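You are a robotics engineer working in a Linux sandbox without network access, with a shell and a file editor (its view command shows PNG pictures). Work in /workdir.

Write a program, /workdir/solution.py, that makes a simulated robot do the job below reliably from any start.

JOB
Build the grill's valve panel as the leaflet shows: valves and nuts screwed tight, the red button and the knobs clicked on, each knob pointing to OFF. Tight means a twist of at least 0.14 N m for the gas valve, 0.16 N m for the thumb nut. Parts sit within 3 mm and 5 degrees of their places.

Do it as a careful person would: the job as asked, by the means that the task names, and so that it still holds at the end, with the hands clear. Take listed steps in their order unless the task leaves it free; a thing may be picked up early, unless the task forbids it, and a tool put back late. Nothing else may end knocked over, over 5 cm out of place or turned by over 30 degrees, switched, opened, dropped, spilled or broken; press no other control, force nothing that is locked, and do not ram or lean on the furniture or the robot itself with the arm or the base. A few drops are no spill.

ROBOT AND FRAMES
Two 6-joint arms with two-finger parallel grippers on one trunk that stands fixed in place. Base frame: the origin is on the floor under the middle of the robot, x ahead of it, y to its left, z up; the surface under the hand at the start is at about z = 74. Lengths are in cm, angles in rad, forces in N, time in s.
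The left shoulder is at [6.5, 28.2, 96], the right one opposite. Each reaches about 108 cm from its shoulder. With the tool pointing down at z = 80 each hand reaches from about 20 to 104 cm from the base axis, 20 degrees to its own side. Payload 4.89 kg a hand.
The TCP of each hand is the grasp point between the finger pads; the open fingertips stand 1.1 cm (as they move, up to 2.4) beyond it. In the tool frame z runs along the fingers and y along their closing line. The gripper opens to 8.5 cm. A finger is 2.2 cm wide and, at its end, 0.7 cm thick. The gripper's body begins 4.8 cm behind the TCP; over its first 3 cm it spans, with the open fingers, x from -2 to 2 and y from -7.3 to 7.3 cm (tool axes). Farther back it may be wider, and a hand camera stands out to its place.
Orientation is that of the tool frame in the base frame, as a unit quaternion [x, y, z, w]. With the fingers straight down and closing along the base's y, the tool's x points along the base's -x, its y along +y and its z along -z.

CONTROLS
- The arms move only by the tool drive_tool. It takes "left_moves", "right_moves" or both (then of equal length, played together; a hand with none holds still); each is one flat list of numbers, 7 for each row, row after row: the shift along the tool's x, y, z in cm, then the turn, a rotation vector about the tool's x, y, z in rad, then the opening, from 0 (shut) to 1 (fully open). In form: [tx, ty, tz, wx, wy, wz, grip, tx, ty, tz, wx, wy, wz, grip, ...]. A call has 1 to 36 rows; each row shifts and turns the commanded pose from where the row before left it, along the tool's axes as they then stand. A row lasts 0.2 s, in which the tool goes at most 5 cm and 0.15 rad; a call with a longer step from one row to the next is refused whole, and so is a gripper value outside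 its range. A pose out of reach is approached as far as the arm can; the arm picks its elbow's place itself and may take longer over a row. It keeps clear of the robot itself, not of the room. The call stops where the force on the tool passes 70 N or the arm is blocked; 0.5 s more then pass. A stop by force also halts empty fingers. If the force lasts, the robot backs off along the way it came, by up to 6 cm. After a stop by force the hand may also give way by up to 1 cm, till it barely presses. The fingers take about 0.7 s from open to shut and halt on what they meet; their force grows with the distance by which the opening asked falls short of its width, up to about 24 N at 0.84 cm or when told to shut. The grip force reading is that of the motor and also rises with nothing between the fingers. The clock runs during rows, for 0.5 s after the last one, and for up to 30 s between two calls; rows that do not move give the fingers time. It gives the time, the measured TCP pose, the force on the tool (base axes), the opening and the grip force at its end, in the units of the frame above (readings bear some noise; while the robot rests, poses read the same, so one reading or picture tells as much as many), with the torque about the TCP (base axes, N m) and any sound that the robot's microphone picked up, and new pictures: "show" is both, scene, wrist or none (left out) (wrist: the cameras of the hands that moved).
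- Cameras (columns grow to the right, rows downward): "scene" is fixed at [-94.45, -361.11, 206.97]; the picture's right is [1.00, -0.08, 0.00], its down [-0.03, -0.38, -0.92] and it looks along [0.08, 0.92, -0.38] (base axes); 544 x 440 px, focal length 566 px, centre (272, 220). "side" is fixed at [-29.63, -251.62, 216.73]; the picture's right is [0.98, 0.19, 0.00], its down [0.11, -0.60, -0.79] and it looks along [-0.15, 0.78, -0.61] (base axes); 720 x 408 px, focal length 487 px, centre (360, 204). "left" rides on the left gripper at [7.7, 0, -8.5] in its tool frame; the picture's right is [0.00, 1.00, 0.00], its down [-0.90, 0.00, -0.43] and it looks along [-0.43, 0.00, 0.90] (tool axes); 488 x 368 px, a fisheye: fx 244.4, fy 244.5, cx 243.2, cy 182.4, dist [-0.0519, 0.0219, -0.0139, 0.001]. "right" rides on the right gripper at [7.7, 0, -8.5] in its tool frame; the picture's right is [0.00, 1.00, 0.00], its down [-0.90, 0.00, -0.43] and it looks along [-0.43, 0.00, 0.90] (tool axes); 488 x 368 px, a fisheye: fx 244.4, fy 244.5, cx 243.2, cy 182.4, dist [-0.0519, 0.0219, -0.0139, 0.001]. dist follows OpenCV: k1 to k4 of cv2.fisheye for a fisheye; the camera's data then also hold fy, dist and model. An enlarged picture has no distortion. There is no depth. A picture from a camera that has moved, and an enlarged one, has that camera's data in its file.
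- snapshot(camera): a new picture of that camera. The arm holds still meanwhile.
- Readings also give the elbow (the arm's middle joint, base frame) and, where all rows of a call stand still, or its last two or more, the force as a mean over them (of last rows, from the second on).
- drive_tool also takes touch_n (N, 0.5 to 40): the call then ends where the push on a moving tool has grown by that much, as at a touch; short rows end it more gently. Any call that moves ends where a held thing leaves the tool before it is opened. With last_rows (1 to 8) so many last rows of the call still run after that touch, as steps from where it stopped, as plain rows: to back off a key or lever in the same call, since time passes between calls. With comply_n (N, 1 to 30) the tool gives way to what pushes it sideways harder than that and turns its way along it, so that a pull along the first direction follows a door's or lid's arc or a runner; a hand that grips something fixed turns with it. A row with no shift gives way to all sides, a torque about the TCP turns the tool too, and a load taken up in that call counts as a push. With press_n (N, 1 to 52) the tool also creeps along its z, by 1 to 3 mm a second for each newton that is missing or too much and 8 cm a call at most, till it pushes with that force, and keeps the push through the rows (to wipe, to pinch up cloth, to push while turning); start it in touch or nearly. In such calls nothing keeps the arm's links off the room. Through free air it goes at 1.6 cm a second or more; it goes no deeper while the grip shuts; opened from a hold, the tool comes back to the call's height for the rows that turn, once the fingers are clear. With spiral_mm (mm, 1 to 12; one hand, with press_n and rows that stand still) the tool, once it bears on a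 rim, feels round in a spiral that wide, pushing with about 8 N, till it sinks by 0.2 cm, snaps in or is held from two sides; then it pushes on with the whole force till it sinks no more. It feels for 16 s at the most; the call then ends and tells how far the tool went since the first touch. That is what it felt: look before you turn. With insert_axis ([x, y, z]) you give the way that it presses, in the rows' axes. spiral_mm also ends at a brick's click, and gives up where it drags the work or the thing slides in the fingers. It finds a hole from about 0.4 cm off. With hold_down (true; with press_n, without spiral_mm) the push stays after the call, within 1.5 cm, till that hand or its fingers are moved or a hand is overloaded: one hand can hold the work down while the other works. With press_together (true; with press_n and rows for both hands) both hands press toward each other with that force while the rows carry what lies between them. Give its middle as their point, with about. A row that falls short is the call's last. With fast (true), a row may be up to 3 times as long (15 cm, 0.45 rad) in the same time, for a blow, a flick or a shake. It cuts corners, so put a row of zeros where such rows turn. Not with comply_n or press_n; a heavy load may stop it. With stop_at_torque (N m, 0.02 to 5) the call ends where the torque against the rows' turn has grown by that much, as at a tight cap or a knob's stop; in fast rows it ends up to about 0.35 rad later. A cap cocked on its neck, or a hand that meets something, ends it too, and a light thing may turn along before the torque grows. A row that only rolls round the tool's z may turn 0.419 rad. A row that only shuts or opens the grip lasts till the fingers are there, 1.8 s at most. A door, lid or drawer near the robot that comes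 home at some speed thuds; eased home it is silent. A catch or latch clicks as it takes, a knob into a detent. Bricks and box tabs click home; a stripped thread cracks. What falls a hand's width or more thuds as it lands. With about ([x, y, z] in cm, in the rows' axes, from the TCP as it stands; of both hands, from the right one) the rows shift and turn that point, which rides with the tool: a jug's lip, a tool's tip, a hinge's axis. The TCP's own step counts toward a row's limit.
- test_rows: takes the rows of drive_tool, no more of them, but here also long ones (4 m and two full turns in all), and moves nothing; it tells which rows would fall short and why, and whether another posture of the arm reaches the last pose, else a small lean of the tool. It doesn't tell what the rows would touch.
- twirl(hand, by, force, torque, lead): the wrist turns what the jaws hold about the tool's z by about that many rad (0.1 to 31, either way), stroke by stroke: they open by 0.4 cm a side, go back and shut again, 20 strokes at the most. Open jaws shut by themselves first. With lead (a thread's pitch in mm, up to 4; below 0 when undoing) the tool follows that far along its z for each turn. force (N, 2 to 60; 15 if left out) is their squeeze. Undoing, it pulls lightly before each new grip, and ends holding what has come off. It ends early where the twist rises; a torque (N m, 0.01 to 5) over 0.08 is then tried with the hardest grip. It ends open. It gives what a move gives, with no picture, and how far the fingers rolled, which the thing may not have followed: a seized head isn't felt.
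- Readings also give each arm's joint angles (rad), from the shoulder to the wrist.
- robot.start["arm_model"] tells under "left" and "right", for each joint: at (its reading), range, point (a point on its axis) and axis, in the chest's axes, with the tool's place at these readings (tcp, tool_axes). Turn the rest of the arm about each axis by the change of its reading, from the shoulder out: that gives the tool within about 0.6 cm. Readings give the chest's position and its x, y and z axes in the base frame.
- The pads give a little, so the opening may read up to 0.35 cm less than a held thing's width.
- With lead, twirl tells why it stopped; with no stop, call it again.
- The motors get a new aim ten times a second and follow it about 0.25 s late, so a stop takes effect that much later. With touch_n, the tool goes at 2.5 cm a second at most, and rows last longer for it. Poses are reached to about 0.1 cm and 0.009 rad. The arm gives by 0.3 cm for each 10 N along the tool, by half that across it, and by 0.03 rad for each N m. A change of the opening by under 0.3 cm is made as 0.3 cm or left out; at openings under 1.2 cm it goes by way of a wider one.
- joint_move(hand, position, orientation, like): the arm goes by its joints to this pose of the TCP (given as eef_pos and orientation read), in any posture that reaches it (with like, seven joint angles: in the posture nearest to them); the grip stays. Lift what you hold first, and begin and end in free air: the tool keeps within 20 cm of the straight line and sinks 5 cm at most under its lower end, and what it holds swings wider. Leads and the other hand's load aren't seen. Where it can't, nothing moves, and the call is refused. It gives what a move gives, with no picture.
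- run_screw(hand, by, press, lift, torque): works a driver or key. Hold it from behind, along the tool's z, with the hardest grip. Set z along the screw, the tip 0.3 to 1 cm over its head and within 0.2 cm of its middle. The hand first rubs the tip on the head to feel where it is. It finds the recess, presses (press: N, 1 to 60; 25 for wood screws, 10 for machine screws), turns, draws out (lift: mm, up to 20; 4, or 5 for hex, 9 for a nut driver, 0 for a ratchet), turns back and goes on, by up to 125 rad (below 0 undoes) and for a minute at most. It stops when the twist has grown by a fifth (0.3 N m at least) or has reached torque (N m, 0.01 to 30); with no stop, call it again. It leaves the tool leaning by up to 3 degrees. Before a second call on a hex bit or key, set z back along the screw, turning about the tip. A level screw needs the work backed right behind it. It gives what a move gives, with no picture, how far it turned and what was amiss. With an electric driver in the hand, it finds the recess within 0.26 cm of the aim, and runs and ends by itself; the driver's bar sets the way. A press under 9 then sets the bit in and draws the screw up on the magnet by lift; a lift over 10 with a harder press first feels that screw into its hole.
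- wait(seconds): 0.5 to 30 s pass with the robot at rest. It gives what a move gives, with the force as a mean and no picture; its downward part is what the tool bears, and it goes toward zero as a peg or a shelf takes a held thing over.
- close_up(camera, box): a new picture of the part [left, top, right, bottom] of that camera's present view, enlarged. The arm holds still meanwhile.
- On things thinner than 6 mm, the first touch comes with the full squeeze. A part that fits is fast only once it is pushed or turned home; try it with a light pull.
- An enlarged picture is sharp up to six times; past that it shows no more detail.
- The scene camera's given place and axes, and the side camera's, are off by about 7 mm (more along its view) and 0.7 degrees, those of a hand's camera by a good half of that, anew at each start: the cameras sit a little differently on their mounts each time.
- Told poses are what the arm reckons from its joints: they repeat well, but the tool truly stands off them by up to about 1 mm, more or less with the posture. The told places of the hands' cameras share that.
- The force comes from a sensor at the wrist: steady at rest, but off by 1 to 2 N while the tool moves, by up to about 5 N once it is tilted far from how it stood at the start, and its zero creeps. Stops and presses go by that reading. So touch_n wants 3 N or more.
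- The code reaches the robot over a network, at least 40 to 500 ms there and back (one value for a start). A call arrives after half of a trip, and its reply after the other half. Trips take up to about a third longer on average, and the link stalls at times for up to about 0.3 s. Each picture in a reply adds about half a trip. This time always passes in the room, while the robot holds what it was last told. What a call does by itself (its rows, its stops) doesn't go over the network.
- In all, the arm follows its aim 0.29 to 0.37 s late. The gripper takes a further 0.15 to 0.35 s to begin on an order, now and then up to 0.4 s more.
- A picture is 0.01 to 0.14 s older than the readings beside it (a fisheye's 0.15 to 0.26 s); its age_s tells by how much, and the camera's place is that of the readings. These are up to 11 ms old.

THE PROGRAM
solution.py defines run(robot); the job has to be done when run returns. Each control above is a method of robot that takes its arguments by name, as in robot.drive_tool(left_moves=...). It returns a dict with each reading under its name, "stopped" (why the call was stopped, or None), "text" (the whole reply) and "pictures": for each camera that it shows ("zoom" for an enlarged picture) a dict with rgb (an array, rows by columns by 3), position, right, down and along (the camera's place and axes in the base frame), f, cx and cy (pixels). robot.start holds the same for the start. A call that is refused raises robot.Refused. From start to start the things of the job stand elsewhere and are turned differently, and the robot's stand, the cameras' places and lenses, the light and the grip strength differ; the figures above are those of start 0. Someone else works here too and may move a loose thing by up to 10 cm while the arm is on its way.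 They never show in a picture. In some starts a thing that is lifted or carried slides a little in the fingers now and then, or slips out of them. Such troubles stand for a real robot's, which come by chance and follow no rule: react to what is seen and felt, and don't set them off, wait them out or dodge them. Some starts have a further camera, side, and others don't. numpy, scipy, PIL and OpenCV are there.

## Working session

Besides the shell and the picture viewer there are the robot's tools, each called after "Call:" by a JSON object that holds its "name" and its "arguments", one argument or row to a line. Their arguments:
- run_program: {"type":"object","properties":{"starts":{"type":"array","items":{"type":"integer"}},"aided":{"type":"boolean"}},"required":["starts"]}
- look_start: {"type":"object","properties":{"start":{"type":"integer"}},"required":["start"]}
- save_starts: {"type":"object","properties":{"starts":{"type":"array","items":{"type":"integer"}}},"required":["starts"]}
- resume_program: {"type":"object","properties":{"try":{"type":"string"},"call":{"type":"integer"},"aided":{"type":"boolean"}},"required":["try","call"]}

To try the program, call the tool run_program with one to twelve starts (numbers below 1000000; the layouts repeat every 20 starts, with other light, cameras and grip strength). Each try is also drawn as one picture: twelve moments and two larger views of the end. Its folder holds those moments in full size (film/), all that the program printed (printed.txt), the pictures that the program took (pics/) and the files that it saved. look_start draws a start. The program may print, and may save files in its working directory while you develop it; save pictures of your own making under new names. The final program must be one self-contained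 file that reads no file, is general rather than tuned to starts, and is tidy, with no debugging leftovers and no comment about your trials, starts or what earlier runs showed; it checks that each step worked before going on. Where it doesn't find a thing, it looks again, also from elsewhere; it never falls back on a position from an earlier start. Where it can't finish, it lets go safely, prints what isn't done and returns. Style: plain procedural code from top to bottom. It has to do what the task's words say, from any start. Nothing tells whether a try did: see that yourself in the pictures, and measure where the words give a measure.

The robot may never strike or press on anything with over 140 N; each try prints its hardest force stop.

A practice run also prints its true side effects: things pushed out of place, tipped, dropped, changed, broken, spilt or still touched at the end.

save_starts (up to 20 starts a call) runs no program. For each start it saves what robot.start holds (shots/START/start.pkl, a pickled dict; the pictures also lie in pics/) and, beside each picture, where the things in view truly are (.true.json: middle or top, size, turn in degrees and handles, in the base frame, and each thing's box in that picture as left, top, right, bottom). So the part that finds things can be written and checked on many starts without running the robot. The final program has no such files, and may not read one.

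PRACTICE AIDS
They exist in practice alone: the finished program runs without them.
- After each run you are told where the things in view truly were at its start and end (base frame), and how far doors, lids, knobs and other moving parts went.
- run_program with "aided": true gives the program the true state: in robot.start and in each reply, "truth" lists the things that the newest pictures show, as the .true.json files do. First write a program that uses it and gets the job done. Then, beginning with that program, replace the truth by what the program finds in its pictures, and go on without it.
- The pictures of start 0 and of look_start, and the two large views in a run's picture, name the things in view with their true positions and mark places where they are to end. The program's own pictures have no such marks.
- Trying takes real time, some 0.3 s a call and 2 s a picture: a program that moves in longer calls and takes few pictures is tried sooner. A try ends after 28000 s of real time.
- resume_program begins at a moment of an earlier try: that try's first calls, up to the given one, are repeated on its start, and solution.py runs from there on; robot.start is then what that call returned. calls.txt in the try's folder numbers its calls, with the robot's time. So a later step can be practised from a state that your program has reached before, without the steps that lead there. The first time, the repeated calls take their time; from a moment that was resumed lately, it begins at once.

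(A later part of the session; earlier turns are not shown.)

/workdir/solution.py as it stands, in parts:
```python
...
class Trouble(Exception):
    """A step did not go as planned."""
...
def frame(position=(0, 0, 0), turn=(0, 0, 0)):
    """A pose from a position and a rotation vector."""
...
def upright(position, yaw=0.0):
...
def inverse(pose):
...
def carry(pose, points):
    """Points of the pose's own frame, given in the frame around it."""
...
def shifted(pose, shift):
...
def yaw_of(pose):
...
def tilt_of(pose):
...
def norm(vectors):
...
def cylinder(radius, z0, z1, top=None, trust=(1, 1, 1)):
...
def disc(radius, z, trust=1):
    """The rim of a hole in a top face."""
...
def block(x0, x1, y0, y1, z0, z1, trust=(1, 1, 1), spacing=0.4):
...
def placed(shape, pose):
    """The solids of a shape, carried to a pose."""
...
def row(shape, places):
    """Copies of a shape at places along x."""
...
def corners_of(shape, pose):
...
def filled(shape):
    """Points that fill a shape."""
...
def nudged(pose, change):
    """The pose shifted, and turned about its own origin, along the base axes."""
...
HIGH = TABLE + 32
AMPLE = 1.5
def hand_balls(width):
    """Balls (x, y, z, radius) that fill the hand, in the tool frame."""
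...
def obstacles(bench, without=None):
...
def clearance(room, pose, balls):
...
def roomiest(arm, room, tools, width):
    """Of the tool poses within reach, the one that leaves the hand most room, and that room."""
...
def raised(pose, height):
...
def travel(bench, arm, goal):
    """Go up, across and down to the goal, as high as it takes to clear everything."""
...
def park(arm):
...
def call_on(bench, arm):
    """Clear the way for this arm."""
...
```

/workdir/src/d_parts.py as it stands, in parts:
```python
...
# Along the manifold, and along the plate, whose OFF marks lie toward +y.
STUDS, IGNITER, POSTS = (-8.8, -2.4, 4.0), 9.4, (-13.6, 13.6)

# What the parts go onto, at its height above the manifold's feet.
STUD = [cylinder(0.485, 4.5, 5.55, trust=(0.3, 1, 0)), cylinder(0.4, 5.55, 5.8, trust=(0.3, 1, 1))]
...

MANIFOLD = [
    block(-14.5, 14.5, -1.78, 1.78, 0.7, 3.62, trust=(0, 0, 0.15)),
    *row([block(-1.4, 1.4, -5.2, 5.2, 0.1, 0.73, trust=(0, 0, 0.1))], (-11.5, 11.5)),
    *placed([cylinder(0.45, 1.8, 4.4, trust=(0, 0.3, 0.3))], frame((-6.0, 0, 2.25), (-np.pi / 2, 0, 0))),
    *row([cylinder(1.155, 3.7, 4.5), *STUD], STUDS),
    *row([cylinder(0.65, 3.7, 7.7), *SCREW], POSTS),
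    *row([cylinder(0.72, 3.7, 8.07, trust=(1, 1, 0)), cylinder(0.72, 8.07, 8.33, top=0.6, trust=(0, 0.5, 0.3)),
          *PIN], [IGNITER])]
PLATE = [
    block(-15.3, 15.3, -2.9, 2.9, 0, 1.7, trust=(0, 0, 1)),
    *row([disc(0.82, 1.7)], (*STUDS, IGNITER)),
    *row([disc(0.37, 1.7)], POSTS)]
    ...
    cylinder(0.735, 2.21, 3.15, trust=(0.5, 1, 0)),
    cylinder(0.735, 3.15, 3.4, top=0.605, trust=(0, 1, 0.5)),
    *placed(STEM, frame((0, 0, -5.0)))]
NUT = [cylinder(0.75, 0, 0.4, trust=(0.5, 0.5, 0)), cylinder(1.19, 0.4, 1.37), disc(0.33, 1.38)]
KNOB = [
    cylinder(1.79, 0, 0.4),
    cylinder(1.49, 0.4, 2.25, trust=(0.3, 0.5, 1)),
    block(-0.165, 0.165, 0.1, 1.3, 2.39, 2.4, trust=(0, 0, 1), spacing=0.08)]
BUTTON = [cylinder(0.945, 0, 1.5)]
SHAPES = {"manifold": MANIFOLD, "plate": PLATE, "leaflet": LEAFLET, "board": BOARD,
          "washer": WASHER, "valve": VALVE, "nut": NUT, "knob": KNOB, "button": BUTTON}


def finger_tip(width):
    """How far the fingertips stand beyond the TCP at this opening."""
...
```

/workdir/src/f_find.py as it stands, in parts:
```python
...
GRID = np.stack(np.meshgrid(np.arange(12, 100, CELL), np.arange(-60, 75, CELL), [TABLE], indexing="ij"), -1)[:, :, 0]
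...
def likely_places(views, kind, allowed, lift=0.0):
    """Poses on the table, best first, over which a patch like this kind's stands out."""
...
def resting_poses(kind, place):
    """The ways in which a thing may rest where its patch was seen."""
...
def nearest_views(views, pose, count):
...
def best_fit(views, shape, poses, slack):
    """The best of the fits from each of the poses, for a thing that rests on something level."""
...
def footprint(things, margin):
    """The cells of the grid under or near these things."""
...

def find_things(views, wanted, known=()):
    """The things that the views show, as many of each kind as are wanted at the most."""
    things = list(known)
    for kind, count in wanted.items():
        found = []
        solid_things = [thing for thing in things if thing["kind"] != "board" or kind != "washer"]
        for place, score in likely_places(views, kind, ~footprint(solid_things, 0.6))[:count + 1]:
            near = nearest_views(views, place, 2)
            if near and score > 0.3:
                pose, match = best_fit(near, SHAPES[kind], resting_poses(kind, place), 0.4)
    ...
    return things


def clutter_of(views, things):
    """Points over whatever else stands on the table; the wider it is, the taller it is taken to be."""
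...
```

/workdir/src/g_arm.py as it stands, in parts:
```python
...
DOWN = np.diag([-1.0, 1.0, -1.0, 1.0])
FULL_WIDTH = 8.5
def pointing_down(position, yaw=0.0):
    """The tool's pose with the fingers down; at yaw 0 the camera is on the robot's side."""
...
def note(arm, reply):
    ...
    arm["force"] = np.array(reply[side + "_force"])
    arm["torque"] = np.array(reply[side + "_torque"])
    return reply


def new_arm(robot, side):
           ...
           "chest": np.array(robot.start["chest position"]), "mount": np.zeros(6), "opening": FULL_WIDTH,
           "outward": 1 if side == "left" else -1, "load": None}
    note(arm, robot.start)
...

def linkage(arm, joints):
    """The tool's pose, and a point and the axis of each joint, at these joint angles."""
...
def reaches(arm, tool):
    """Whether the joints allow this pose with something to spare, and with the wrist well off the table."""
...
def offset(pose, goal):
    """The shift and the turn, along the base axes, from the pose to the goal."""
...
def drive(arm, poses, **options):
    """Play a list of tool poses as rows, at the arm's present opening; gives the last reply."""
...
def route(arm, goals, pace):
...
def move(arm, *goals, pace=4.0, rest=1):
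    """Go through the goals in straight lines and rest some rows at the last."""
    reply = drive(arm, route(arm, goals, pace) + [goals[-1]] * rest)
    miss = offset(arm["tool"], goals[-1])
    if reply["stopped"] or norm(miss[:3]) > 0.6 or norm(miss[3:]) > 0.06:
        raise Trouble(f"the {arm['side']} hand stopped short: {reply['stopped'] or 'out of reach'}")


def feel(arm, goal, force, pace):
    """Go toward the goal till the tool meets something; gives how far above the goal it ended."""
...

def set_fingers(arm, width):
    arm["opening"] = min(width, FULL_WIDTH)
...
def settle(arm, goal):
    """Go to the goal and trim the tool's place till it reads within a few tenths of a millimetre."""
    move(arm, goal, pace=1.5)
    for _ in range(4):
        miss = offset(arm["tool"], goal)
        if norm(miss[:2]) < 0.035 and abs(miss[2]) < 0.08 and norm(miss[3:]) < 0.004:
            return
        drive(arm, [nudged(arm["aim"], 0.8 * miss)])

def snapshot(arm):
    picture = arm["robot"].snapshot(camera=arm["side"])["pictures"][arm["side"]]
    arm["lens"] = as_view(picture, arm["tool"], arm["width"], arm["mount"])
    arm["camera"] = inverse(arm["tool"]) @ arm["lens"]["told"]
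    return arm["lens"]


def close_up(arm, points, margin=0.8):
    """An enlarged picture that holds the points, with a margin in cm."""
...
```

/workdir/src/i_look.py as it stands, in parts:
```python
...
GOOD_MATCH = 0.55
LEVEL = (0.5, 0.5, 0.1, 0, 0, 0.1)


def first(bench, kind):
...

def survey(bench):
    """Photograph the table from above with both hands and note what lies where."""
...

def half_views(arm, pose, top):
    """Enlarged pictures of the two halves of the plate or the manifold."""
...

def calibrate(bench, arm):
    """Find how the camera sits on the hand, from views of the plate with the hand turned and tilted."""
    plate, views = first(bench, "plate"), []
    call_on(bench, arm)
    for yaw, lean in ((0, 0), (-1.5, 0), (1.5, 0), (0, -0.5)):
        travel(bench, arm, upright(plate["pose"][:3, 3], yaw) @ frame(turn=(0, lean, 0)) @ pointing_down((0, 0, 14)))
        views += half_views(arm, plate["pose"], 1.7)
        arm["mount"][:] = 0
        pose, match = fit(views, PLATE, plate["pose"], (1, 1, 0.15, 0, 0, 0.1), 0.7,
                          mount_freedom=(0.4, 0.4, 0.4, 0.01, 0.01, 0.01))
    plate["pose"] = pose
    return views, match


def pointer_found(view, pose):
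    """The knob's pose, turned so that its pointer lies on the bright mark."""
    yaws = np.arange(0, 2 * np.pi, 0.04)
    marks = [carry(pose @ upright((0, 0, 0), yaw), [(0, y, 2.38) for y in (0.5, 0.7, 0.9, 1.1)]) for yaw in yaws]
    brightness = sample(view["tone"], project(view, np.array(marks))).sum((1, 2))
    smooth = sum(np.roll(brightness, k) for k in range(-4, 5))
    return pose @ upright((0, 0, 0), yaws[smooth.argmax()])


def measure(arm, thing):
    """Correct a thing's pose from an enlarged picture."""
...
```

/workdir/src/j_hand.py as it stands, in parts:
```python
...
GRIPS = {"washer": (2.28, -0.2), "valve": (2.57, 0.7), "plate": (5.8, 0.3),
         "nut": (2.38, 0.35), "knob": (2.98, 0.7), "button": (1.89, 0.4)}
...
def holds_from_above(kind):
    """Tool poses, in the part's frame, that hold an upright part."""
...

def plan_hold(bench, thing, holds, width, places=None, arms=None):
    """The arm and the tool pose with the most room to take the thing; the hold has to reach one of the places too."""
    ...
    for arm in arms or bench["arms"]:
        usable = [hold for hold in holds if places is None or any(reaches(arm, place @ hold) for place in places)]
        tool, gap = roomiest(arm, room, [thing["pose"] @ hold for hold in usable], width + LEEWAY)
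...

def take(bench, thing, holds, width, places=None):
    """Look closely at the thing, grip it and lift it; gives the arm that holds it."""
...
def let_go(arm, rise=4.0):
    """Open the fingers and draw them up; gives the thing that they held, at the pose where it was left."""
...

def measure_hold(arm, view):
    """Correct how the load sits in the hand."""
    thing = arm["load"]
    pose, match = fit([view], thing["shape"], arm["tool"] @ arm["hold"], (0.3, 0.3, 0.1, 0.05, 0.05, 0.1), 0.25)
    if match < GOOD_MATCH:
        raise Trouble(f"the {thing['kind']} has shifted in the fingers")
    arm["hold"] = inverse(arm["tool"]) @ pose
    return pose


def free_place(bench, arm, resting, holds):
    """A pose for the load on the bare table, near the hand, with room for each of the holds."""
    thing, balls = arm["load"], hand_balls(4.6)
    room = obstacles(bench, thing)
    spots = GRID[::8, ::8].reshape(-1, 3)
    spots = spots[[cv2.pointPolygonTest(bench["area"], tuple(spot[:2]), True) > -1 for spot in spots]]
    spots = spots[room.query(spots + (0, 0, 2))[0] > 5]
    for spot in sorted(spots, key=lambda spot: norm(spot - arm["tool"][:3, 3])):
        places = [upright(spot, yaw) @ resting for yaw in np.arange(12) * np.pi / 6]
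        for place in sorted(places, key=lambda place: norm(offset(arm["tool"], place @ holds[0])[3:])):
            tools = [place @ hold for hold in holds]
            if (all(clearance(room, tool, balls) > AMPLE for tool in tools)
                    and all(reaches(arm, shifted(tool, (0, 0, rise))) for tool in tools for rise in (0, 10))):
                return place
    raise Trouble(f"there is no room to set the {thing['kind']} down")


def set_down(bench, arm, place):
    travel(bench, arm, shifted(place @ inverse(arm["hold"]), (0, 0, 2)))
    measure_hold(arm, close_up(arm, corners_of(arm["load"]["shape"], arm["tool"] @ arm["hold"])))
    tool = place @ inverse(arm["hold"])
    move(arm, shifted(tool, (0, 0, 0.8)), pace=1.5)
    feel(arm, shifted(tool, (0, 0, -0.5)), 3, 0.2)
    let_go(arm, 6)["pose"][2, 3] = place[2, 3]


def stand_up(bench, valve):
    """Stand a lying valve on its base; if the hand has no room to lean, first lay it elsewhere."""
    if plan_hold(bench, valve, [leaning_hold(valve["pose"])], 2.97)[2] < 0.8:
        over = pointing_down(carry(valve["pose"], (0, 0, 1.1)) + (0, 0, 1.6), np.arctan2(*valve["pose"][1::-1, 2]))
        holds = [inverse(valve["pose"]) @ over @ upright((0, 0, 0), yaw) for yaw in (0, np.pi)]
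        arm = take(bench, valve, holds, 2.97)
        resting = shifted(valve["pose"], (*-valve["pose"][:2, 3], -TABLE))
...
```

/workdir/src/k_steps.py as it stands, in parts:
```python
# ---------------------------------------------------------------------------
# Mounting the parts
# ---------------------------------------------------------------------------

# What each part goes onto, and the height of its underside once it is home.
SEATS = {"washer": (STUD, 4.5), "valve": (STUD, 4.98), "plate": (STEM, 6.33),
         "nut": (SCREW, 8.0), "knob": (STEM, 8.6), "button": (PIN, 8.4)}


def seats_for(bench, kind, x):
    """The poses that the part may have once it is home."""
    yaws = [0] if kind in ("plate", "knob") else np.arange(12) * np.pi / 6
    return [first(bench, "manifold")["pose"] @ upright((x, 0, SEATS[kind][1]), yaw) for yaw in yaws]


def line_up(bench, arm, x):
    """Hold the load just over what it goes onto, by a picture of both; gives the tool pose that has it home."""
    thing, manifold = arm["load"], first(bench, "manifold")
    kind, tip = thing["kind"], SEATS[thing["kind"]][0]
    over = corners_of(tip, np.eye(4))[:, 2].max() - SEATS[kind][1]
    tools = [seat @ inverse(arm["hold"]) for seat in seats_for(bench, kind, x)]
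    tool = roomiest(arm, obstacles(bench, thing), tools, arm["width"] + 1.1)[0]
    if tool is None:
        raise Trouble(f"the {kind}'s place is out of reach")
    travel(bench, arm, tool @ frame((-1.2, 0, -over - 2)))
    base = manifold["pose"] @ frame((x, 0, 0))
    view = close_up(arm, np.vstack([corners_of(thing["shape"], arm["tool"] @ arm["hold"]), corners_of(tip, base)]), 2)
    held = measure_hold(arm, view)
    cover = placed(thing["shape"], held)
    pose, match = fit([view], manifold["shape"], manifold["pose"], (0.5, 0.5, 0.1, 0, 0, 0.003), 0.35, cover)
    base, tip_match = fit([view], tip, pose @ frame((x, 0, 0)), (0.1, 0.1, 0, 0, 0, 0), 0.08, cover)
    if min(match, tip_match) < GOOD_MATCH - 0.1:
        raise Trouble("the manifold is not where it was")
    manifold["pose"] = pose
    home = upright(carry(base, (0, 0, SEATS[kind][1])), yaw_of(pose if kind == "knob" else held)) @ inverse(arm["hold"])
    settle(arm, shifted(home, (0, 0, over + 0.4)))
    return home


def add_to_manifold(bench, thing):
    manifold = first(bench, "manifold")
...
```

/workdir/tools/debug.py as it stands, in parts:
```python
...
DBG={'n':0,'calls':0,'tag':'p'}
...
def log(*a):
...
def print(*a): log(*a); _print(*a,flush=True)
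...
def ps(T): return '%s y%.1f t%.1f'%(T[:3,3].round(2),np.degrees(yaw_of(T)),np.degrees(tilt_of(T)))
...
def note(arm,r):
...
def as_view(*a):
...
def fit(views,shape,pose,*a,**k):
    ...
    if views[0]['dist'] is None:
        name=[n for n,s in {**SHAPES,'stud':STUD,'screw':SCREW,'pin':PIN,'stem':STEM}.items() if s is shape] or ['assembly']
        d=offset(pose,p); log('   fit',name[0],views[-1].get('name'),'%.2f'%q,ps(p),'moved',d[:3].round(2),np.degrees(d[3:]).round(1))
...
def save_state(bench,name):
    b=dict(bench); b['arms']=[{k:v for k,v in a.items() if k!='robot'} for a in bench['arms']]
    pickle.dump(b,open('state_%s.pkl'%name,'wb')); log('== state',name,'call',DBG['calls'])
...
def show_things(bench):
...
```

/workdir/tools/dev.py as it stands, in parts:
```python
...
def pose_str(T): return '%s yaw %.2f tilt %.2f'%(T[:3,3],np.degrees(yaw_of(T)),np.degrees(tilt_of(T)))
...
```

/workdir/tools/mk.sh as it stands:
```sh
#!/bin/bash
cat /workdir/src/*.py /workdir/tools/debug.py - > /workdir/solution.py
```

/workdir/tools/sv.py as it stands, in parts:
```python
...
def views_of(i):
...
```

View /workdir/view/a.png

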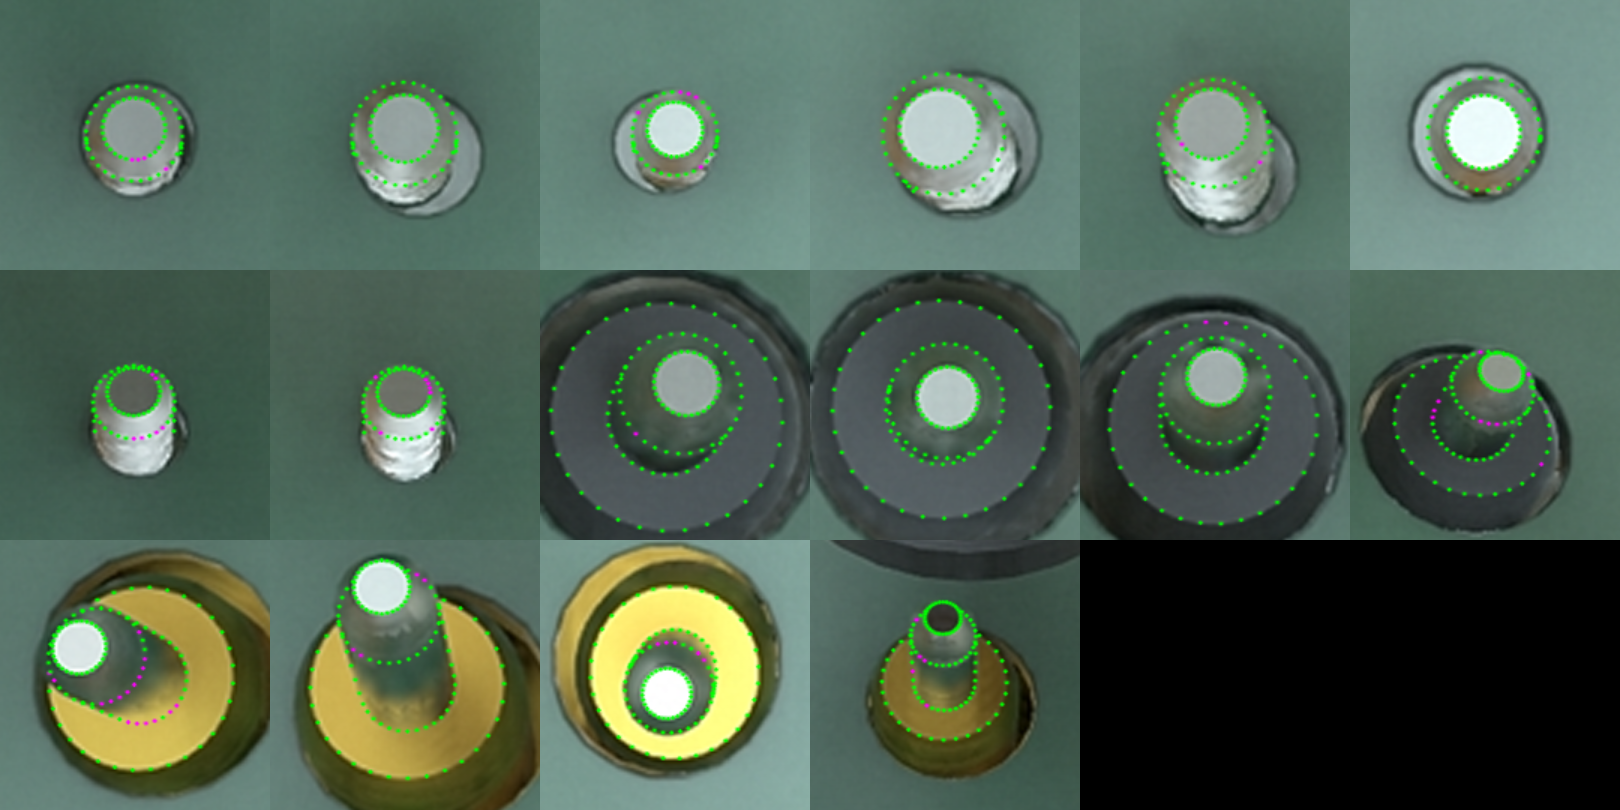

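View /workdir/view/b.png

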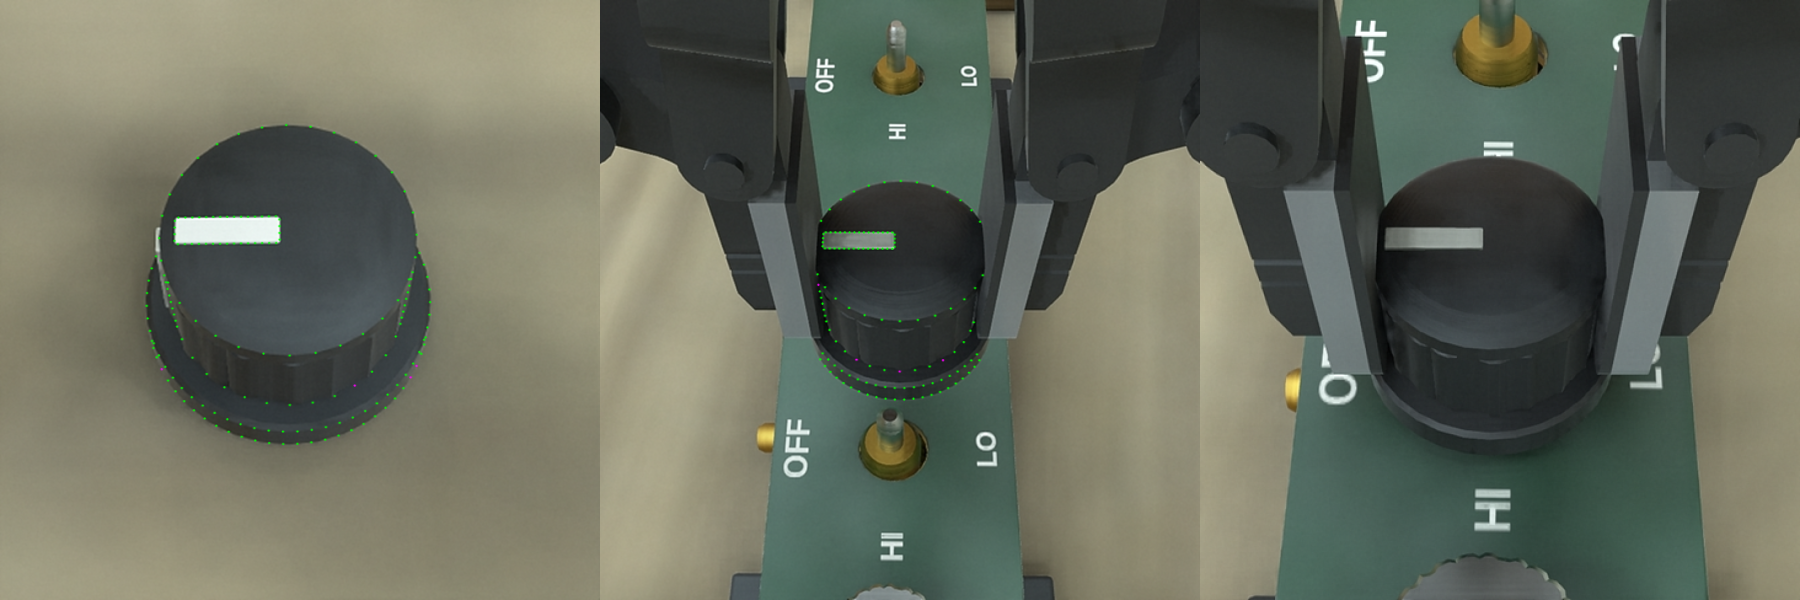

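```bash
cd /workdir; python3 - <<'E'
import re
def sub(f,a,b):
    s=open(f).read(); assert a in s,(f,a); open(f,'w').write(s.replace(a,b))
f='src/d_parts.py'
s=open(f).read()
i=s.index('# What the parts go onto'); j=s.index('MANIFOLD = [')
s=s[:i]+'''
def pin(radius, foot, shoulder, tip, tip_radius):
    """A round pin that narrows from its shoulder to a flat tip."""
    return [cylinder(radius, foot, shoulder, trust=(0.3, 1, 0.3)),
            cylinder(radius, shoulder, tip, top=tip_radius, trust=(0, 0, 1))]


# What the parts go onto, at its height above the manifold's feet.
STUD = [cylinder(0.485, 4.5, 5.55, trust=(0.3, 1, 0)), cylinder(0.4, 5.55, 5.8, trust=(0.3, 1, 1))]
SCREW = pin(0.305, 8.03, 8.63, 8.8, 0.2)
PIN = [disc(0.61, 8.23), *pin(0.305, 8.23, 8.87, 9.13, 0.162)]
STEM = [disc(0.605, 8.4), *pin(0.3, 8.4, 9.48, 9.8, 0.162)]

'''+s[j:]
s=s.replace('''    *row([cylinder(0.72, 3.7, 8.07, trust=(1, 1, 0)), cylinder(0.72, 8.07, 8.33, top=0.6, trust=(0, 0.5, 0.3)),
          *PIN], [IGNITER])]''','''    *row([cylinder(0.72, 3.7, 8.0, trust=(1, 1, 0)), cylinder(0.72, 8.0, 8.22, top=0.61, trust=(0, 0.5, 0)), *PIN],
         [IGNITER])]''')
s=s.replace("cylinder(0.735, 3.15, 3.4, top=0.605, trust=(0, 1, 0.5))","cylinder(0.735, 3.15, 3.39, top=0.605, trust=(0, 1, 0))")
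s=s.replace("NUT = [cylinder(0.75, 0, 0.4, trust=(0.5, 0.5, 0)), cylinder(1.19, 0.4, 1.37), disc(0.33, 1.38)]","NUT = [cylinder(0.75, 0, 0.53, trust=(0.5, 0.5, 0)), cylinder(1.178, 0.53, 1.4), disc(0.342, 1.41)]")
s=s.replace('''    cylinder(1.79, 0, 0.4),
    cylinder(1.49, 0.4, 2.25, trust=(0.3, 0.5, 1)),
    block(-0.165, 0.165, 0.1, 1.3, 2.39, 2.4, trust=(0, 0, 1), spacing=0.08)]''','''    cylinder(1.8, 0, 0.46),
    cylinder(1.46, 0.46, 2.2, top=1.51, trust=(0.3, 0.5, 1)),
    block(-0.173, 0.173, 0.1, 1.31, 2.37, 2.38, trust=(0, 0, 1), spacing=0.08)]''')
s=s.replace('''STUDS, IGNITER, POSTS = (-8.8, -2.4, 4.0), 9.4, (-13.6, 13.6)
''','''STUDS, IGNITER, POSTS = (-8.8, -2.4, 4.0), 9.4, (-13.6, 13.6)
''')
s=s.replace('''BUTTON = [cylinder(0.945, 0, 1.5)]
''','''BUTTON = [cylinder(0.945, 0, 1.5)]

# What each part goes onto, and the height of its underside once it is home.
SEATS = {"washer": (STUD, 4.53), "valve": (STUD, 4.98), "plate": (STEM, 6.33),
         "nut": (SCREW, 8.03), "knob": (STEM, 8.4), "button": (PIN, 8.25)}
''')
open(f,'w').write(s)

f='src/f_find.py'
s=open(f).read()
i=s.index('def find_things'); j=s.index('def clutter_of')
s=s[:i]+'''def candidates(views, kind, shape, places):
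    """Things of this kind fitted at the places, the most convincing first."""
    found = []
    for place, score in places:
        near = nearest_views(views, place, 2)
        if near and score > 0.3:
            pose, match = best_fit(near, shape, resting_poses(kind, place), 0.4)
            found.append({"kind": kind, "shape": shape, "pose": pose, "match": match, "score": score})
    return sorted(found, key=lambda thing: -thing["match"] * thing["score"])


def find_things(views, assembly, loose):
    """The manifold with all that is mounted on it, the furnishings, and the loose parts named in the list."""
    if "plate" in loose:
        places = likely_places(views, "manifold", True)
    else:
        places = likely_places(views, "plate", True, SEATS["plate"][1])
    things = candidates(views, "manifold", assembly, places[:2])[:1]
    for kind in ("plate", "leaflet", "board", "washer", "valve", "button", "knob", "nut"):
        count = loose.count(kind) if kind in SEATS else 1
        if count:
            taken = footprint([thing for thing in things if (thing["kind"], kind) != ("board", "washer")], 0.6)
            things += candidates(views, kind, SHAPES[kind], likely_places(views, kind, ~taken)[:count + 1])[:count]
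    return things


'''+s[j:]
open(f,'w').write(s)

f='src/g_arm.py'
sub(f,'''    arm["torque"] = np.array(reply[side + "_torque"])
''','''    arm["torque"] = np.array(reply[side + "_torque"])
    arm["heard"] += str(reply.get("heard", ""))
''')
sub(f,'''"load": None}''','''"load": None, "heard": "", "calibrated": False}''')
sub(f,'''    reply = drive(arm, route(arm, goals, pace) + [goals[-1]] * rest)
    miss = offset(arm["tool"], goals[-1])
''','''    reply = drive(arm, route(arm, goals, pace) + [goals[-1]] * rest)
    if not reply["stopped"] and 0.3 < norm(offset(arm["tool"], goals[-1])[:3]) < 1.5:
        reply = drive(arm, route(arm, goals[-1:], pace) + [goals[-1]] * rest)
    miss = offset(arm["tool"], goals[-1])
''')
sub(f,'''def set_fingers(''','''def press(arm, force, **options):
    """Push down with this force; the arm gives by 0.03 cm for each newton."""
    drive(arm, [arm["aim"]] * 6, press_n=force, **options)
    arm["aim"] = shifted(arm["tool"], (0, 0, -0.03 * arm["force"][2]))


def set_fingers(''')
sub(f,'''    for _ in range(4):
        miss = offset(arm["tool"], goal)
        if norm(miss[:2]) < 0.035 and abs(miss[2]) < 0.08 and norm(miss[3:]) < 0.004:
            return
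        drive(arm, [nudged(arm["aim"], 0.8 * miss)])''','''    for _ in range(3):
        miss = offset(arm["tool"], goal)
        if norm(miss[:2]) < 0.06 and norm(miss[3:]) < (0.005 if holds(arm, "plate") else 0.012):
            return
        drive(arm, [nudged(arm["aim"], 0.7 * miss)])''')
sub(f,'''def linkage(''','''def holds(arm, kind):
    return arm["load"] is not None and arm["load"]["kind"] == kind


def linkage(''')
sub(f,'''    arm["lens"] = as_view(picture, arm["tool"], arm["width"], arm["mount"])
''','''    arm["lens"] = as_view(picture, arm["tool"], arm["width"], arm["mount"])
    if arm["load"]:
        arm["lens"]["fingers"] += placed(arm["load"]["shape"], arm["tool"] @ arm["hold"])
''')

f='src/i_look.py'
s=open(f).read()
i=s.index('def survey'); j=s.index('def half_views')
s=s[:i]+'''def take_stock(bench):
    """Note what lies where in the pictures of the last survey."""
    things = find_things(bench["views"], bench["assembly"], [kind for kind, _ in bench["todo"]])
    loads = [arm["load"] for arm in bench["arms"] if arm["load"]]
    bench["things"], bench["clutter"] = loads + things, clutter_of(bench["views"], things)
    bench["spots"] += [corners_of(thing["shape"], thing["pose"]) for thing in things if thing["kind"] != "leaflet"]
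    if not first(bench, "manifold"):
        raise Trouble("the manifold is not to be seen")


def survey(bench):
    """Photograph the table from above with both hands, from other places each time."""
    turn = 2.4 * bench["surveys"]
    ahead, aside = min(bench["surveys"], 1) * np.array([4 * np.cos(turn), 5 * np.sin(turn)])
    bench["views"], bench["surveys"] = [], bench["surveys"] + 1
    for arm in bench["arms"]:
        call_on(bench, arm)
        for x, y in ((63, 36), (63, 10), (41, 10), (41, 36)):
            spot = pointing_down((x + ahead, (y + aside) * arm["outward"], HIGH))
            move(arm, raised(arm["aim"], HIGH), spot, rest=2)
            bench["views"].append(snapshot(arm))
    take_stock(bench)


'''+s[j:]
i=s.index('def calibrate'); j=s.index('def pointer_found')
s=s[:i]+'''def calibrate(bench, arm):
    """Find how the camera sits on the hand, from views of the plate with the hand turned and tilted."""
    plate, pairs = first(bench, "plate"), []
    if plate is None:
        raise Trouble("the plate is not to be seen")
    call_on(bench, arm)
    for yaw, lean in ((0, 0), (-1.5, 0), (1.5, 0), (0, -0.5)):
        travel(bench, arm, upright(plate["pose"][:3, 3], yaw) @ frame(turn=(0, lean, 0)) @ pointing_down((0, 0, 14)))
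        pairs.append(half_views(arm, plate["pose"], 1.7))
    arm["mount"][:] = 0
    pose = fit(sum(pairs, []), PLATE, plate["pose"], (1, 1, 0.15, 0, 0, 0.1), 0.7,
               mount_freedom=(0.4, 0.4, 0.4, 0.01, 0.01, 0.01))[0]
    for pair in pairs:
        own_pose, match = fit(pair, PLATE, pose, LEVEL, 0.15)
        if match < GOOD_MATCH or norm(offset(pose, own_pose)) > 0.25:
            arm["mount"][:] = 0
            raise Trouble("the pictures of the plate disagree")
    plate["pose"], arm["calibrated"] = pose, True


'''+s[j:]
i=s.index('def measure')
s=s[:i]+'''def measure(arm, thing, freedom=LEVEL):
    """Correct a thing's pose from enlarged pictures."""
    kind, shape, pose = thing["kind"], thing["shape"], thing["pose"]
    views = half_views(arm, pose, 1.7) if kind == "plate" else [close_up(arm, corners_of(shape, pose), 1.5)]
    pose, match = fit(views, shape, pose, freedom, 0.5)
    if kind == "knob":
        pose, match = fit(views, shape, pointer_found(views[0], pose), freedom, 0.08)
    if match < GOOD_MATCH:
        raise Trouble(f"the {kind} is not where it should be")
    thing["pose"] = pose
'''
s=s.replace('LEVEL = (0.5, 0.5, 0.1, 0, 0, 0.1)\n','LEVEL = (0.5, 0.5, 0.1, 0, 0, 0.1)\nANY_WAY = (0.3, 0.3, 0.2, 0.05, 0.05, 0.1)\n')
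open(f,'w').write(s)

f='src/j_hand.py'
s=open(f).read()
i=s.index('def measure_hold'); j=s.index('def stand_up')
s=s[:i]+'''def measure_hold(arm, view):
    """Correct how the load sits in the hand; gives how far (cm) it has slid sideways and how far it has tipped."""
    thing, before = arm["load"], arm["tool"] @ arm["hold"]
    pose, match = fit([view], thing["shape"], before, ANY_WAY, 0.25)
    if match < GOOD_MATCH + 0.1:
        slides = [arm["tool"] @ frame((x, 0, z)) @ arm["hold"] @ frame(turn=inverse(arm["hold"])[:3, 1] * tip)
                  for x in (-0.5, 0, 0.5) for z in (0, 0.6) for tip in (-0.2, 0, 0.2)]
        pose, match = max((fit([view], thing["shape"], slid, ANY_WAY, 0.25) for slid in slides), key=lambda f: f[1])
    if match < GOOD_MATCH:
        raise Trouble(f"the {thing['kind']} is not to be seen between the fingers")
    tipped = tilt_of(inverse(before) @ pose)
    if tipped < 0.05 and thing["kind"] != "plate":
        before[:3, 3] = pose[:3, 3]
        pose = fit([view], thing["shape"], before, LEVEL, 0.1)[0]
    arm["hold"] = inverse(arm["tool"]) @ pose


def load_view(arm):
    """An enlarged picture of what the hand holds."""
    if holds(arm, "plate"):
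        return close_up(arm, carry(arm["tool"], [(x, y, 0.5) for x in (-7, 9) for y in (-3, 3)]))
    return close_up(arm, corners_of(arm["load"]["shape"], arm["tool"] @ arm["hold"]))


def free_place(bench, arm, resting, grips):
    """A pose for the load on the bare table, near the hand, with room for each of the grips."""
    thing, balls = arm["load"], hand_balls(arm["width"] + 1.7)
    room, area = obstacles(bench, thing), cv2.convexHull(np.vstack(bench["spots"])[:, :2].astype(np.float32))
    body = np.pad(filled(thing["shape"])[::5], ((0, 0), (0, 1)))
    spots = [spot for spot in GRID[::8, ::8].reshape(-1, 3) if cv2.pointPolygonTest(area, tuple(spot[:2]), True) > 0]
    for spot in sorted(spots, key=lambda spot: norm(spot - arm["tool"][:3, 3])):
        places = [upright(spot, yaw) @ resting for yaw in np.arange(12) * np.pi / 6]
        for place in sorted(places, key=lambda place: norm(offset(arm["tool"], place @ grips[0])[3:])):
            tools = [place @ grip for grip in grips]
            if (clearance(room, place, body) > (1 if holds(arm, "plate") else 3.5)
                    and all(clearance(room, tool, balls) > AMPLE for tool in tools)
                    and all(reaches(arm, shifted(tool, (0, 0, rise))) for tool in tools for rise in (0, 10))):
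                return place
    raise Trouble(f"there is no room to set the {thing['kind']} down")


def set_down(bench, arm, place):
    travel(bench, arm, shifted(place @ inverse(arm["hold"]), (0, 0, 2)))
    measure_hold(arm, load_view(arm))
    tool = place @ inverse(arm["hold"])
    move(arm, shifted(tool, (0, 0, 0.8)), pace=1.5)
    feel(arm, shifted(tool, (0, 0, -0.5)), 3, 0.2)
    let_go(arm, 6)["pose"][2, 3] = place[2, 3]


'''+s[j:]
s=s.replace('"""Correct how the load sits in the hand; gives how far (cm) it has slid sideways and how far it has tipped."""','"""Correct how the load sits in the hand."""')
s=s.replace('def plan_hold(bench, thing, holds, width','def plan_hold(bench, thing, grips, width').replace('[hold for hold in holds if places','[hold for hold in grips if places')
s=s.replace('def take(bench, thing, holds, width','def take(bench, thing, grips, width').replace('plan_hold(bench, thing, holds,','plan_hold(bench, thing, grips,')
s=s.replace('holds = [inverse(valve','grips = [inverse(valve').replace('take(bench, valve, holds,','take(bench, valve, grips,')
open(f,'w').write(s)

open('src/k_steps.py','w').write('''# ---------------------------------------------------------------------------
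# Mounting the parts
# ---------------------------------------------------------------------------

# The leaflet's steps: each part and its place along the manifold.
STEPS = [*(("washer", x) for x in STUDS), *(("valve", x) for x in STUDS), ("plate", 0),
         *(("nut", x) for x in POSTS), *(("knob", x) for x in STUDS), ("button", IGNITER)]
# How far above home a part may come to rest when it has found its pin.
ENTERED = {"washer": 0.45, "valve": 0.85, "plate": 0.3, "nut": 0.68, "knob": 1.2, "button": 0.8}
# The pitch of the thread (mm) and the twist that it is tightened to (N m).
THREADS = {"valve": (1.5, 0.2), "nut": (1.0, 0.22)}


def seats_for(bench, kind, x):
    """The poses that the part may have once it is home."""
    yaws = [0] if kind in ("plate", "knob") else np.arange(12) * np.pi / 6
    return [first(bench, "manifold")["pose"] @ upright((x, 0, SEATS[kind][1]), yaw) for yaw in yaws]


def fetch(bench, kind, x):
    """Take a part of this kind from above; gives the arm that holds it."""
    thing = first(bench, kind)
    if thing is None:
        raise Trouble(f"no {kind} is to be seen")
    if tilt_of(thing["pose"]) > 0.5:
        stand_up(bench, thing)
    return take(bench, thing, holds_from_above(kind), GRIPS[kind][0], seats_for(bench, kind, x))


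def sight_pin(bench, arm, x):
    """From just beside its place, picture the load and its pin; gives the seat, or None if the pin is not there."""
    thing, manifold = arm["load"], first(bench, "manifold")
    kind, tip = thing["kind"], SEATS[thing["kind"]][0]
    tools = [seat @ inverse(arm["hold"]) for seat in seats_for(bench, kind, x)]
    tool = roomiest(arm, obstacles(bench, thing), tools, arm["width"] + 1.1)[0]
    if tool is None:
        raise Trouble(f"the {kind}'s place is out of reach")
    travel(bench, arm, tool @ frame((-1.2, 0, -pin_length(kind) - 2)))
    both = [corners_of(thing["shape"], arm["tool"] @ arm["hold"]), corners_of(tip, manifold["pose"] @ frame((x, 0, 0)))]
    view = close_up(arm, np.vstack(both), 2)
    measure_hold(arm, view)
    cover = placed(thing["shape"], arm["tool"] @ arm["hold"])
    pose, match = fit([view], manifold["shape"], manifold["pose"], (0.5, 0.5, 0.1, 0, 0, 0.003), 0.35, cover)
    base, tip_match = fit([view], tip, pose @ frame((x, 0, 0)), (0.1, 0.1, 0, 0, 0, 0), 0.08, cover)
    if min(match, tip_match) < GOOD_MATCH - 0.05:
        return None
    manifold["pose"] = pose
    return upright(carry(base, (0, 0, SEATS[kind][1])), yaw_of(pose if kind == "knob" else arm["tool"] @ arm["hold"]))


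def sight_manifold(bench, arm):
    """From beside the manifold, picture it and the plate; gives the seat, or None if the manifold is not there."""
    manifold, seat = first(bench, "manifold"), seats_for(bench, "plate", 0)[0]
    toward_robot = -np.sign(seat[0, 1]) * seat[:3, 1]
    travel(bench, arm, shifted(seat @ inverse(arm["hold"]), 9 * toward_robot + (0, 0, 5)))
    measure_hold(arm, load_view(arm))
    cover = placed(PLATE, arm["tool"] @ arm["hold"])
    pose, match = fit(half_views(arm, manifold["pose"], 6.5), manifold["shape"], manifold["pose"], LEVEL, 0.4, cover)
    if match < GOOD_MATCH:
        return None
    manifold["pose"] = pose
    seat = seats_for(bench, "plate", 0)[0]
    move(arm, shifted(seat @ inverse(arm["hold"]), (0, 0, 5)))
    return seat


def pin_length(kind):
    """How far above home the part is when it meets the pins."""
    return 1.8 if kind == "plate" else corners_of(SEATS[kind][0], np.eye(4))[:, 2].max() - SEATS[kind][1]


def put_on(bench, arm, x):
    """Lower the load onto its pin, by sight and then by feel; gives the tool pose that has it home."""
    kind = arm["load"]["kind"]
    for _ in range(2):
        seat = sight_manifold(bench, arm) if kind == "plate" else sight_pin(bench, arm, x)
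        if seat is not None:
            break
        survey(bench)
    else:
        raise Trouble("the manifold is not where it should be")
    if tilt_of(DOWN @ arm["hold"]) > 0.1 or (kind in THREADS and abs(arm["hold"][0, 3]) > 0.2):
        raise Trouble(f"the {kind} has shifted in the fingers")
    home = seat @ inverse(arm["hold"])
    settle(arm, shifted(home, (0, 0, pin_length(kind) + 0.4)))
    feel(arm, shifted(home, (0, 0, -0.4)), 3.5, 0.12)
    if (arm["tool"] - home)[2, 3] > ENTERED[kind]:
        press(arm, 8, spiral_mm=3)
    if (arm["tool"] - home)[2, 3] > ENTERED[kind]:
        raise Trouble(f"the {kind} did not go onto its pin")
    return home


def screw_tight(arm):
    lead, torque = THREADS[arm["load"]["kind"]]
    press(arm, 8)
    for _ in range(5):
        reply = note(arm, arm["robot"].twirl(hand=arm["side"], by=31, force=15, torque=torque, lead=lead))
        arm["aim"], arm["opening"] = arm["tool"], arm["width"]
        if reply["stopped"]:
            break
    if "torque asked" not in (reply["stopped"] or ""):
        raise Trouble(f"the {arm['load']['kind']} did not tighten")


def click_on(arm):
    for force in (12, 26, 34, 42):
        if "snap" not in arm["heard"]:
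            press(arm, force)
    move(arm, arm["tool"])
    if "snap" not in arm["heard"]:
        raise Trouble(f"the {arm['load']['kind']} did not click")


def check_home(bench, arm, thing, x):
    """See that the part sits in its place, and count it as one with the manifold."""
    kind, manifold = thing["kind"], first(bench, "manifold")
    measure(arm, thing, ANY_WAY)
    miss = inverse(seats_for(bench, kind, x)[0]) @ thing["pose"]
    turned = abs(yaw_of(miss)) if kind in ("plate", "knob") else 0
    if norm(miss[:3, 3]) > 0.3 or max(tilt_of(miss), turned) > 0.08:
        raise Trouble(f"the {kind} does not sit in its place")
    seat = upright((x, 0, SEATS[kind][1]), yaw_of(miss))
    bench["assembly"] = manifold["shape"] = manifold["shape"] + placed(thing["shape"], seat)
    bench["things"] = [other for other in bench["things"] if other is not thing]


def mount(bench, kind, x):
    arm = fetch(bench, kind, x)
    arm["heard"] = ""
    put_on(bench, arm, x)
    if kind in THREADS:
        screw_tight(arm)
    elif kind in ("knob", "button"):
        click_on(arm)
    check_home(bench, arm, let_go(arm, 6 if kind == "plate" else 4), x)


def free_hand(bench, arm):
    """After a mishap: lift the hand, and put down what it still holds."""
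    arm["aim"] = arm["tool"]
    if arm["load"] and arm["opening"] == 0 and arm["width"] > 1:
        if feel(arm, shifted(arm["aim"], (0, 0, 3)), 6, 0.3) > -0.5:
            measure_hold(arm, load_view(arm))
            grips = [inverse(arm["hold"]), holds_from_above(arm["load"]["kind"])[0]]
            set_down(bench, arm, free_place(bench, arm, np.eye(4), grips))
        else:
            let_go(arm)
    arm["load"] = None
    if arm["opening"] == 0:
        set_fingers(arm, arm["width"] + 1.1)
    move(arm, raised(arm["aim"], HIGH))
    arm["opening"] = FULL_WIDTH


def run(robot):
    arms = [new_arm(robot, side) for side in ("left", "right")]
    work({"arms": arms, "todo": list(STEPS), "assembly": MANIFOLD, "things": [], "spots": [], "surveys": 0}, robot)


def work(bench, robot):
    arms, failures = bench["arms"], 0
    while bench["todo"] and failures < 4:
        try:
            if failures:
                for arm in arms:
                    free_hand(bench, arm)
            if failures or not bench["surveys"]:
                survey(bench)
            if not all(arm["calibrated"] for arm in arms):
                for arm in arms[::-1]:
                    if not arm["calibrated"]:
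                        calibrate(bench, arm)
                take_stock(bench)
            mount(bench, *bench["todo"][0])
            bench["todo"], failures = bench["todo"][1:], 0
        except (Trouble, robot.Refused) as trouble:
            print(f"Trying again: {trouble}.")
            failures += 1
    for arm in arms:
        free_hand(bench, arm)
        park(arm)
    print("Not done:", ", ".join(kind for kind, _ in bench["todo"])) if bench["todo"] else print("The panel is built.")


''')

f='tools/debug.py'
s=open(f).read()
s=s.replace("b=dict(bench); b['arms']","b=dict(bench); b['views']=[]; b['arms']")
s+='''
import time
_mount,_take_stock,_feel=mount,take_stock,feel
def mount(bench,kind,x):
    save_state(bench,'%02d'%(13-len(bench['todo']))+'_%d'%DBG['calls']); log('== mount',kind,x,time.strftime('%H:%M:%S'))
    _mount(bench,kind,x)
def take_stock(bench):
    try: _take_stock(bench)
    finally: show_things(bench)
_check_home,_put_on,_measure_hold=check_home,put_on,measure_hold
def check_home(bench,arm,thing,x):
    try: _check_home(bench,arm,thing,x)
    finally: log('>> seat',thing['kind'],ps(inverse(seats_for(bench,thing['kind'],x)[0])@thing['pose']))
def put_on(bench,arm,x):
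    home=_put_on(bench,arm,x); log('>> gap',arm['load']['kind'],'%.2f'%(arm['tool']-home)[2,3]); return home
def measure_hold(arm,view):
    h=arm['hold']; _measure_hold(arm,view); log('>> hold',arm['load']['kind'],arm['side'],ps(DOWN@arm['hold']),'slid',(arm['hold']-h)[:3,3].round(2))
'''
s=s.replace("name=[n for n,s in {**SHAPES,'stud':STUD,'screw':SCREW,'pin':PIN,'stem':STEM}.items() if s is shape]","name=[n for n,s in {**SHAPES,'stud':STUD,'screw':SCREW,'pin':PIN,'stem':STEM}.items() if len(s)==len(shape) and np.array_equal(s[0]['corners'],shape[0]['corners'])]")
open(f,'w').write(s)
E
sed -n 1,200p src/j_hand.py | grep -n "holds" ; tools/mk.sh </dev/null; python3 -m pyflakes solution.py 2>/dev/null | head; cat /tmp/d2.py; cat tools/sv.py; nproc; free -g | head -2; df -h /workdir | tail -1
```

```text
11:def holds_from_above(kind):
37:    """Look closely at the thing, grip it and lift it; gives the arm that holds it."""
89:    """An enlarged picture of what the hand holds."""
90:    if holds(arm, "plate"):
105:            if (clearance(room, place, body) > (1 if holds(arm, "plate") else 3.5)
130:    set_down(bench, arm, free_place(bench, arm, np.eye(4), [inverse(arm["hold"]), holds_from_above("valve")[0]]))
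exec(open('/workdir/tools/sv.py').read())
ims=[]
W=dict(manifold=1,plate=1,board=1,washer=3,valve=3,button=1,knob=3,nut=2)
for i in map(int,sys.argv[1:]):
    V=views_of(i); T=things_of(i); t0=time.time()
    F=find_things(V,W); out={}
    for t in F:
        kind=t['kind']; p=t['pose']; c0=carry(p,[0,0,2.4]) if kind=='valve' else p[:3,3]
        tr=sorted([(norm(c[:2]-c0[:2]),y) for k,c,y in T if k==kind]) or [(9,0)]
        d,y=tr[0]
        e=wrap(np.arctan2(-p[1,2],-p[0,2])-y) if kind=='valve' else wrap(yaw_of(p)-y)
        out.setdefault(kind,[]).append('%.2f/%.1f'%(t['match'],d)+('/%d'%np.degrees(e) if kind in('valve','plate','manifold') else '')+('!!' if d>1.3 else ''))
    print(i,'%.0fs'%(time.time()-t0),' | '.join(k[:3]+' '+' '.join(v) for k,v in out.items()))
    C=clutter_of(V,F); im=np.full((*GRID.shape[:2],3),255,np.uint8); ij=np.round((C-GRID[0,0])[:,:2]/CELL).astype(int)
    im[footprint(F,0)]=(0,180,0); im[ij[:,0],ij[:,1]]=np.outer((C[:,2]-74)/28,[0,0,255]); ims.append(im[::-1,::-1])
sheet(ims,cols=4,size=420)
exec(open('/workdir/tools/dev.py').read())
from truth import truth
NAMES={'control knob':'knob','fascia plate':'plate','gas manifold':'manifold','gas valve':'valve','peg board':'board','sealing washer':'washer','spark button':'button','thumb nut':'nut','leaflet':'leaflet'}
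def views_of(i):
    d=[d for d in sorted(glob.glob('/workdir/runs/*_start%d'%i)) if glob.glob(d+'/s_left0.pkl')][-1]
    return [lv(f) for f in sorted(glob.glob(d+'/s_*.pkl'))]
def things_of(i):
    return [(NAMES[t['name']],np.array(t['centre']),np.radians(t['yaw'])) for t in truth(i%20) if t['name'] in NAMES]
2
               total        used        free      shared  buff/cache   available
Mem:               3           0           3           0           0           3
/dev/vda        252G  2.1G   80G   3% /
```

```bash
cd /workdir; python3 - <<'E'
import ast,builtins
s=open('solution.py').read(); t=ast.parse(s)
names={n.id for n in ast.walk(t) if isinstance(n,ast.Name) and isinstance(n.ctx,ast.Store)}|{n.name for n in ast.walk(t) if isinstance(n,(ast.FunctionDef,ast.ClassDef))}|{a.arg for n in ast.walk(t) if isinstance(n,ast.arguments) for a in n.args+n.kwonlyargs+[x for x in (n.vararg,n.kwarg) if x]}
print({n.id for n in ast.walk(t) if isinstance(n,ast.Name)}-names-set(dir(builtins)))
E
cat > /tmp/t1.py <<'E'
exec(open('/workdir/tools/sv.py').read())
V=views_of(1); t0=time.time()
F=find_things(V,MANIFOLD,[k for k,_ in STEPS]); print(time.time()-t0)
for t in F: print(t['kind'],pose_str(t['pose']),round(t['match'],2),round(t['score'],2))
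E
python3 /tmp/t1.py
```

```text
{'pickle', 'Rotation', 'trouble', 'cKDTree', 'cv2', 'np', 'time'}
12.15879201889038
manifold [55.445 -2.019 74.412] yaw 98.50 tilt 0.00 0.66 0.75
plate [37.071 12.414 74.338] yaw -92.44 tilt 0.00 0.74 0.89
leaflet [74.76  10.571 73.901] yaw 91.12 tilt 0.00 0.8 0.92
board [57.24  19.662 74.19 ] yaw 167.73 tilt 0.00 0.83 0.97
washer [57.269 19.665 76.046] yaw 0.21 tilt 0.00 0.81 0.93
washer [51.663 20.947 76.009] yaw 0.46 tilt 0.00 0.79 0.92
washer [62.959 18.493 76.035] yaw 0.03 tilt 0.00 0.77 0.92
valve [39.838 34.574 75.356] yaw -170.80 tilt 90.00 0.79 0.94
valve [51.215 40.275 75.362] yaw -149.31 tilt 90.00 0.76 0.94
valve [60.548 38.998 75.383] yaw 163.96 tilt 90.00 0.74 0.94
button [ 39.308 -13.789  73.917] yaw 0.14 tilt 0.00 0.85 0.82
knob [ 64.412 -20.514  73.84 ] yaw -10.05 tilt 0.00 0.76 0.79
knob [ 75.402 -22.704  73.827] yaw 7.75 tilt 0.00 0.77 0.77
knob [ 56.736 -30.803  73.785] yaw 17.76 tilt 0.00 0.75 0.78
nut [ 35.955 -19.441  73.885] yaw -0.63 tilt 0.00 0.89 0.93
nut [ 41.493 -27.285  73.86 ] yaw 0.68 tilt 0.00 0.88 0.94
```

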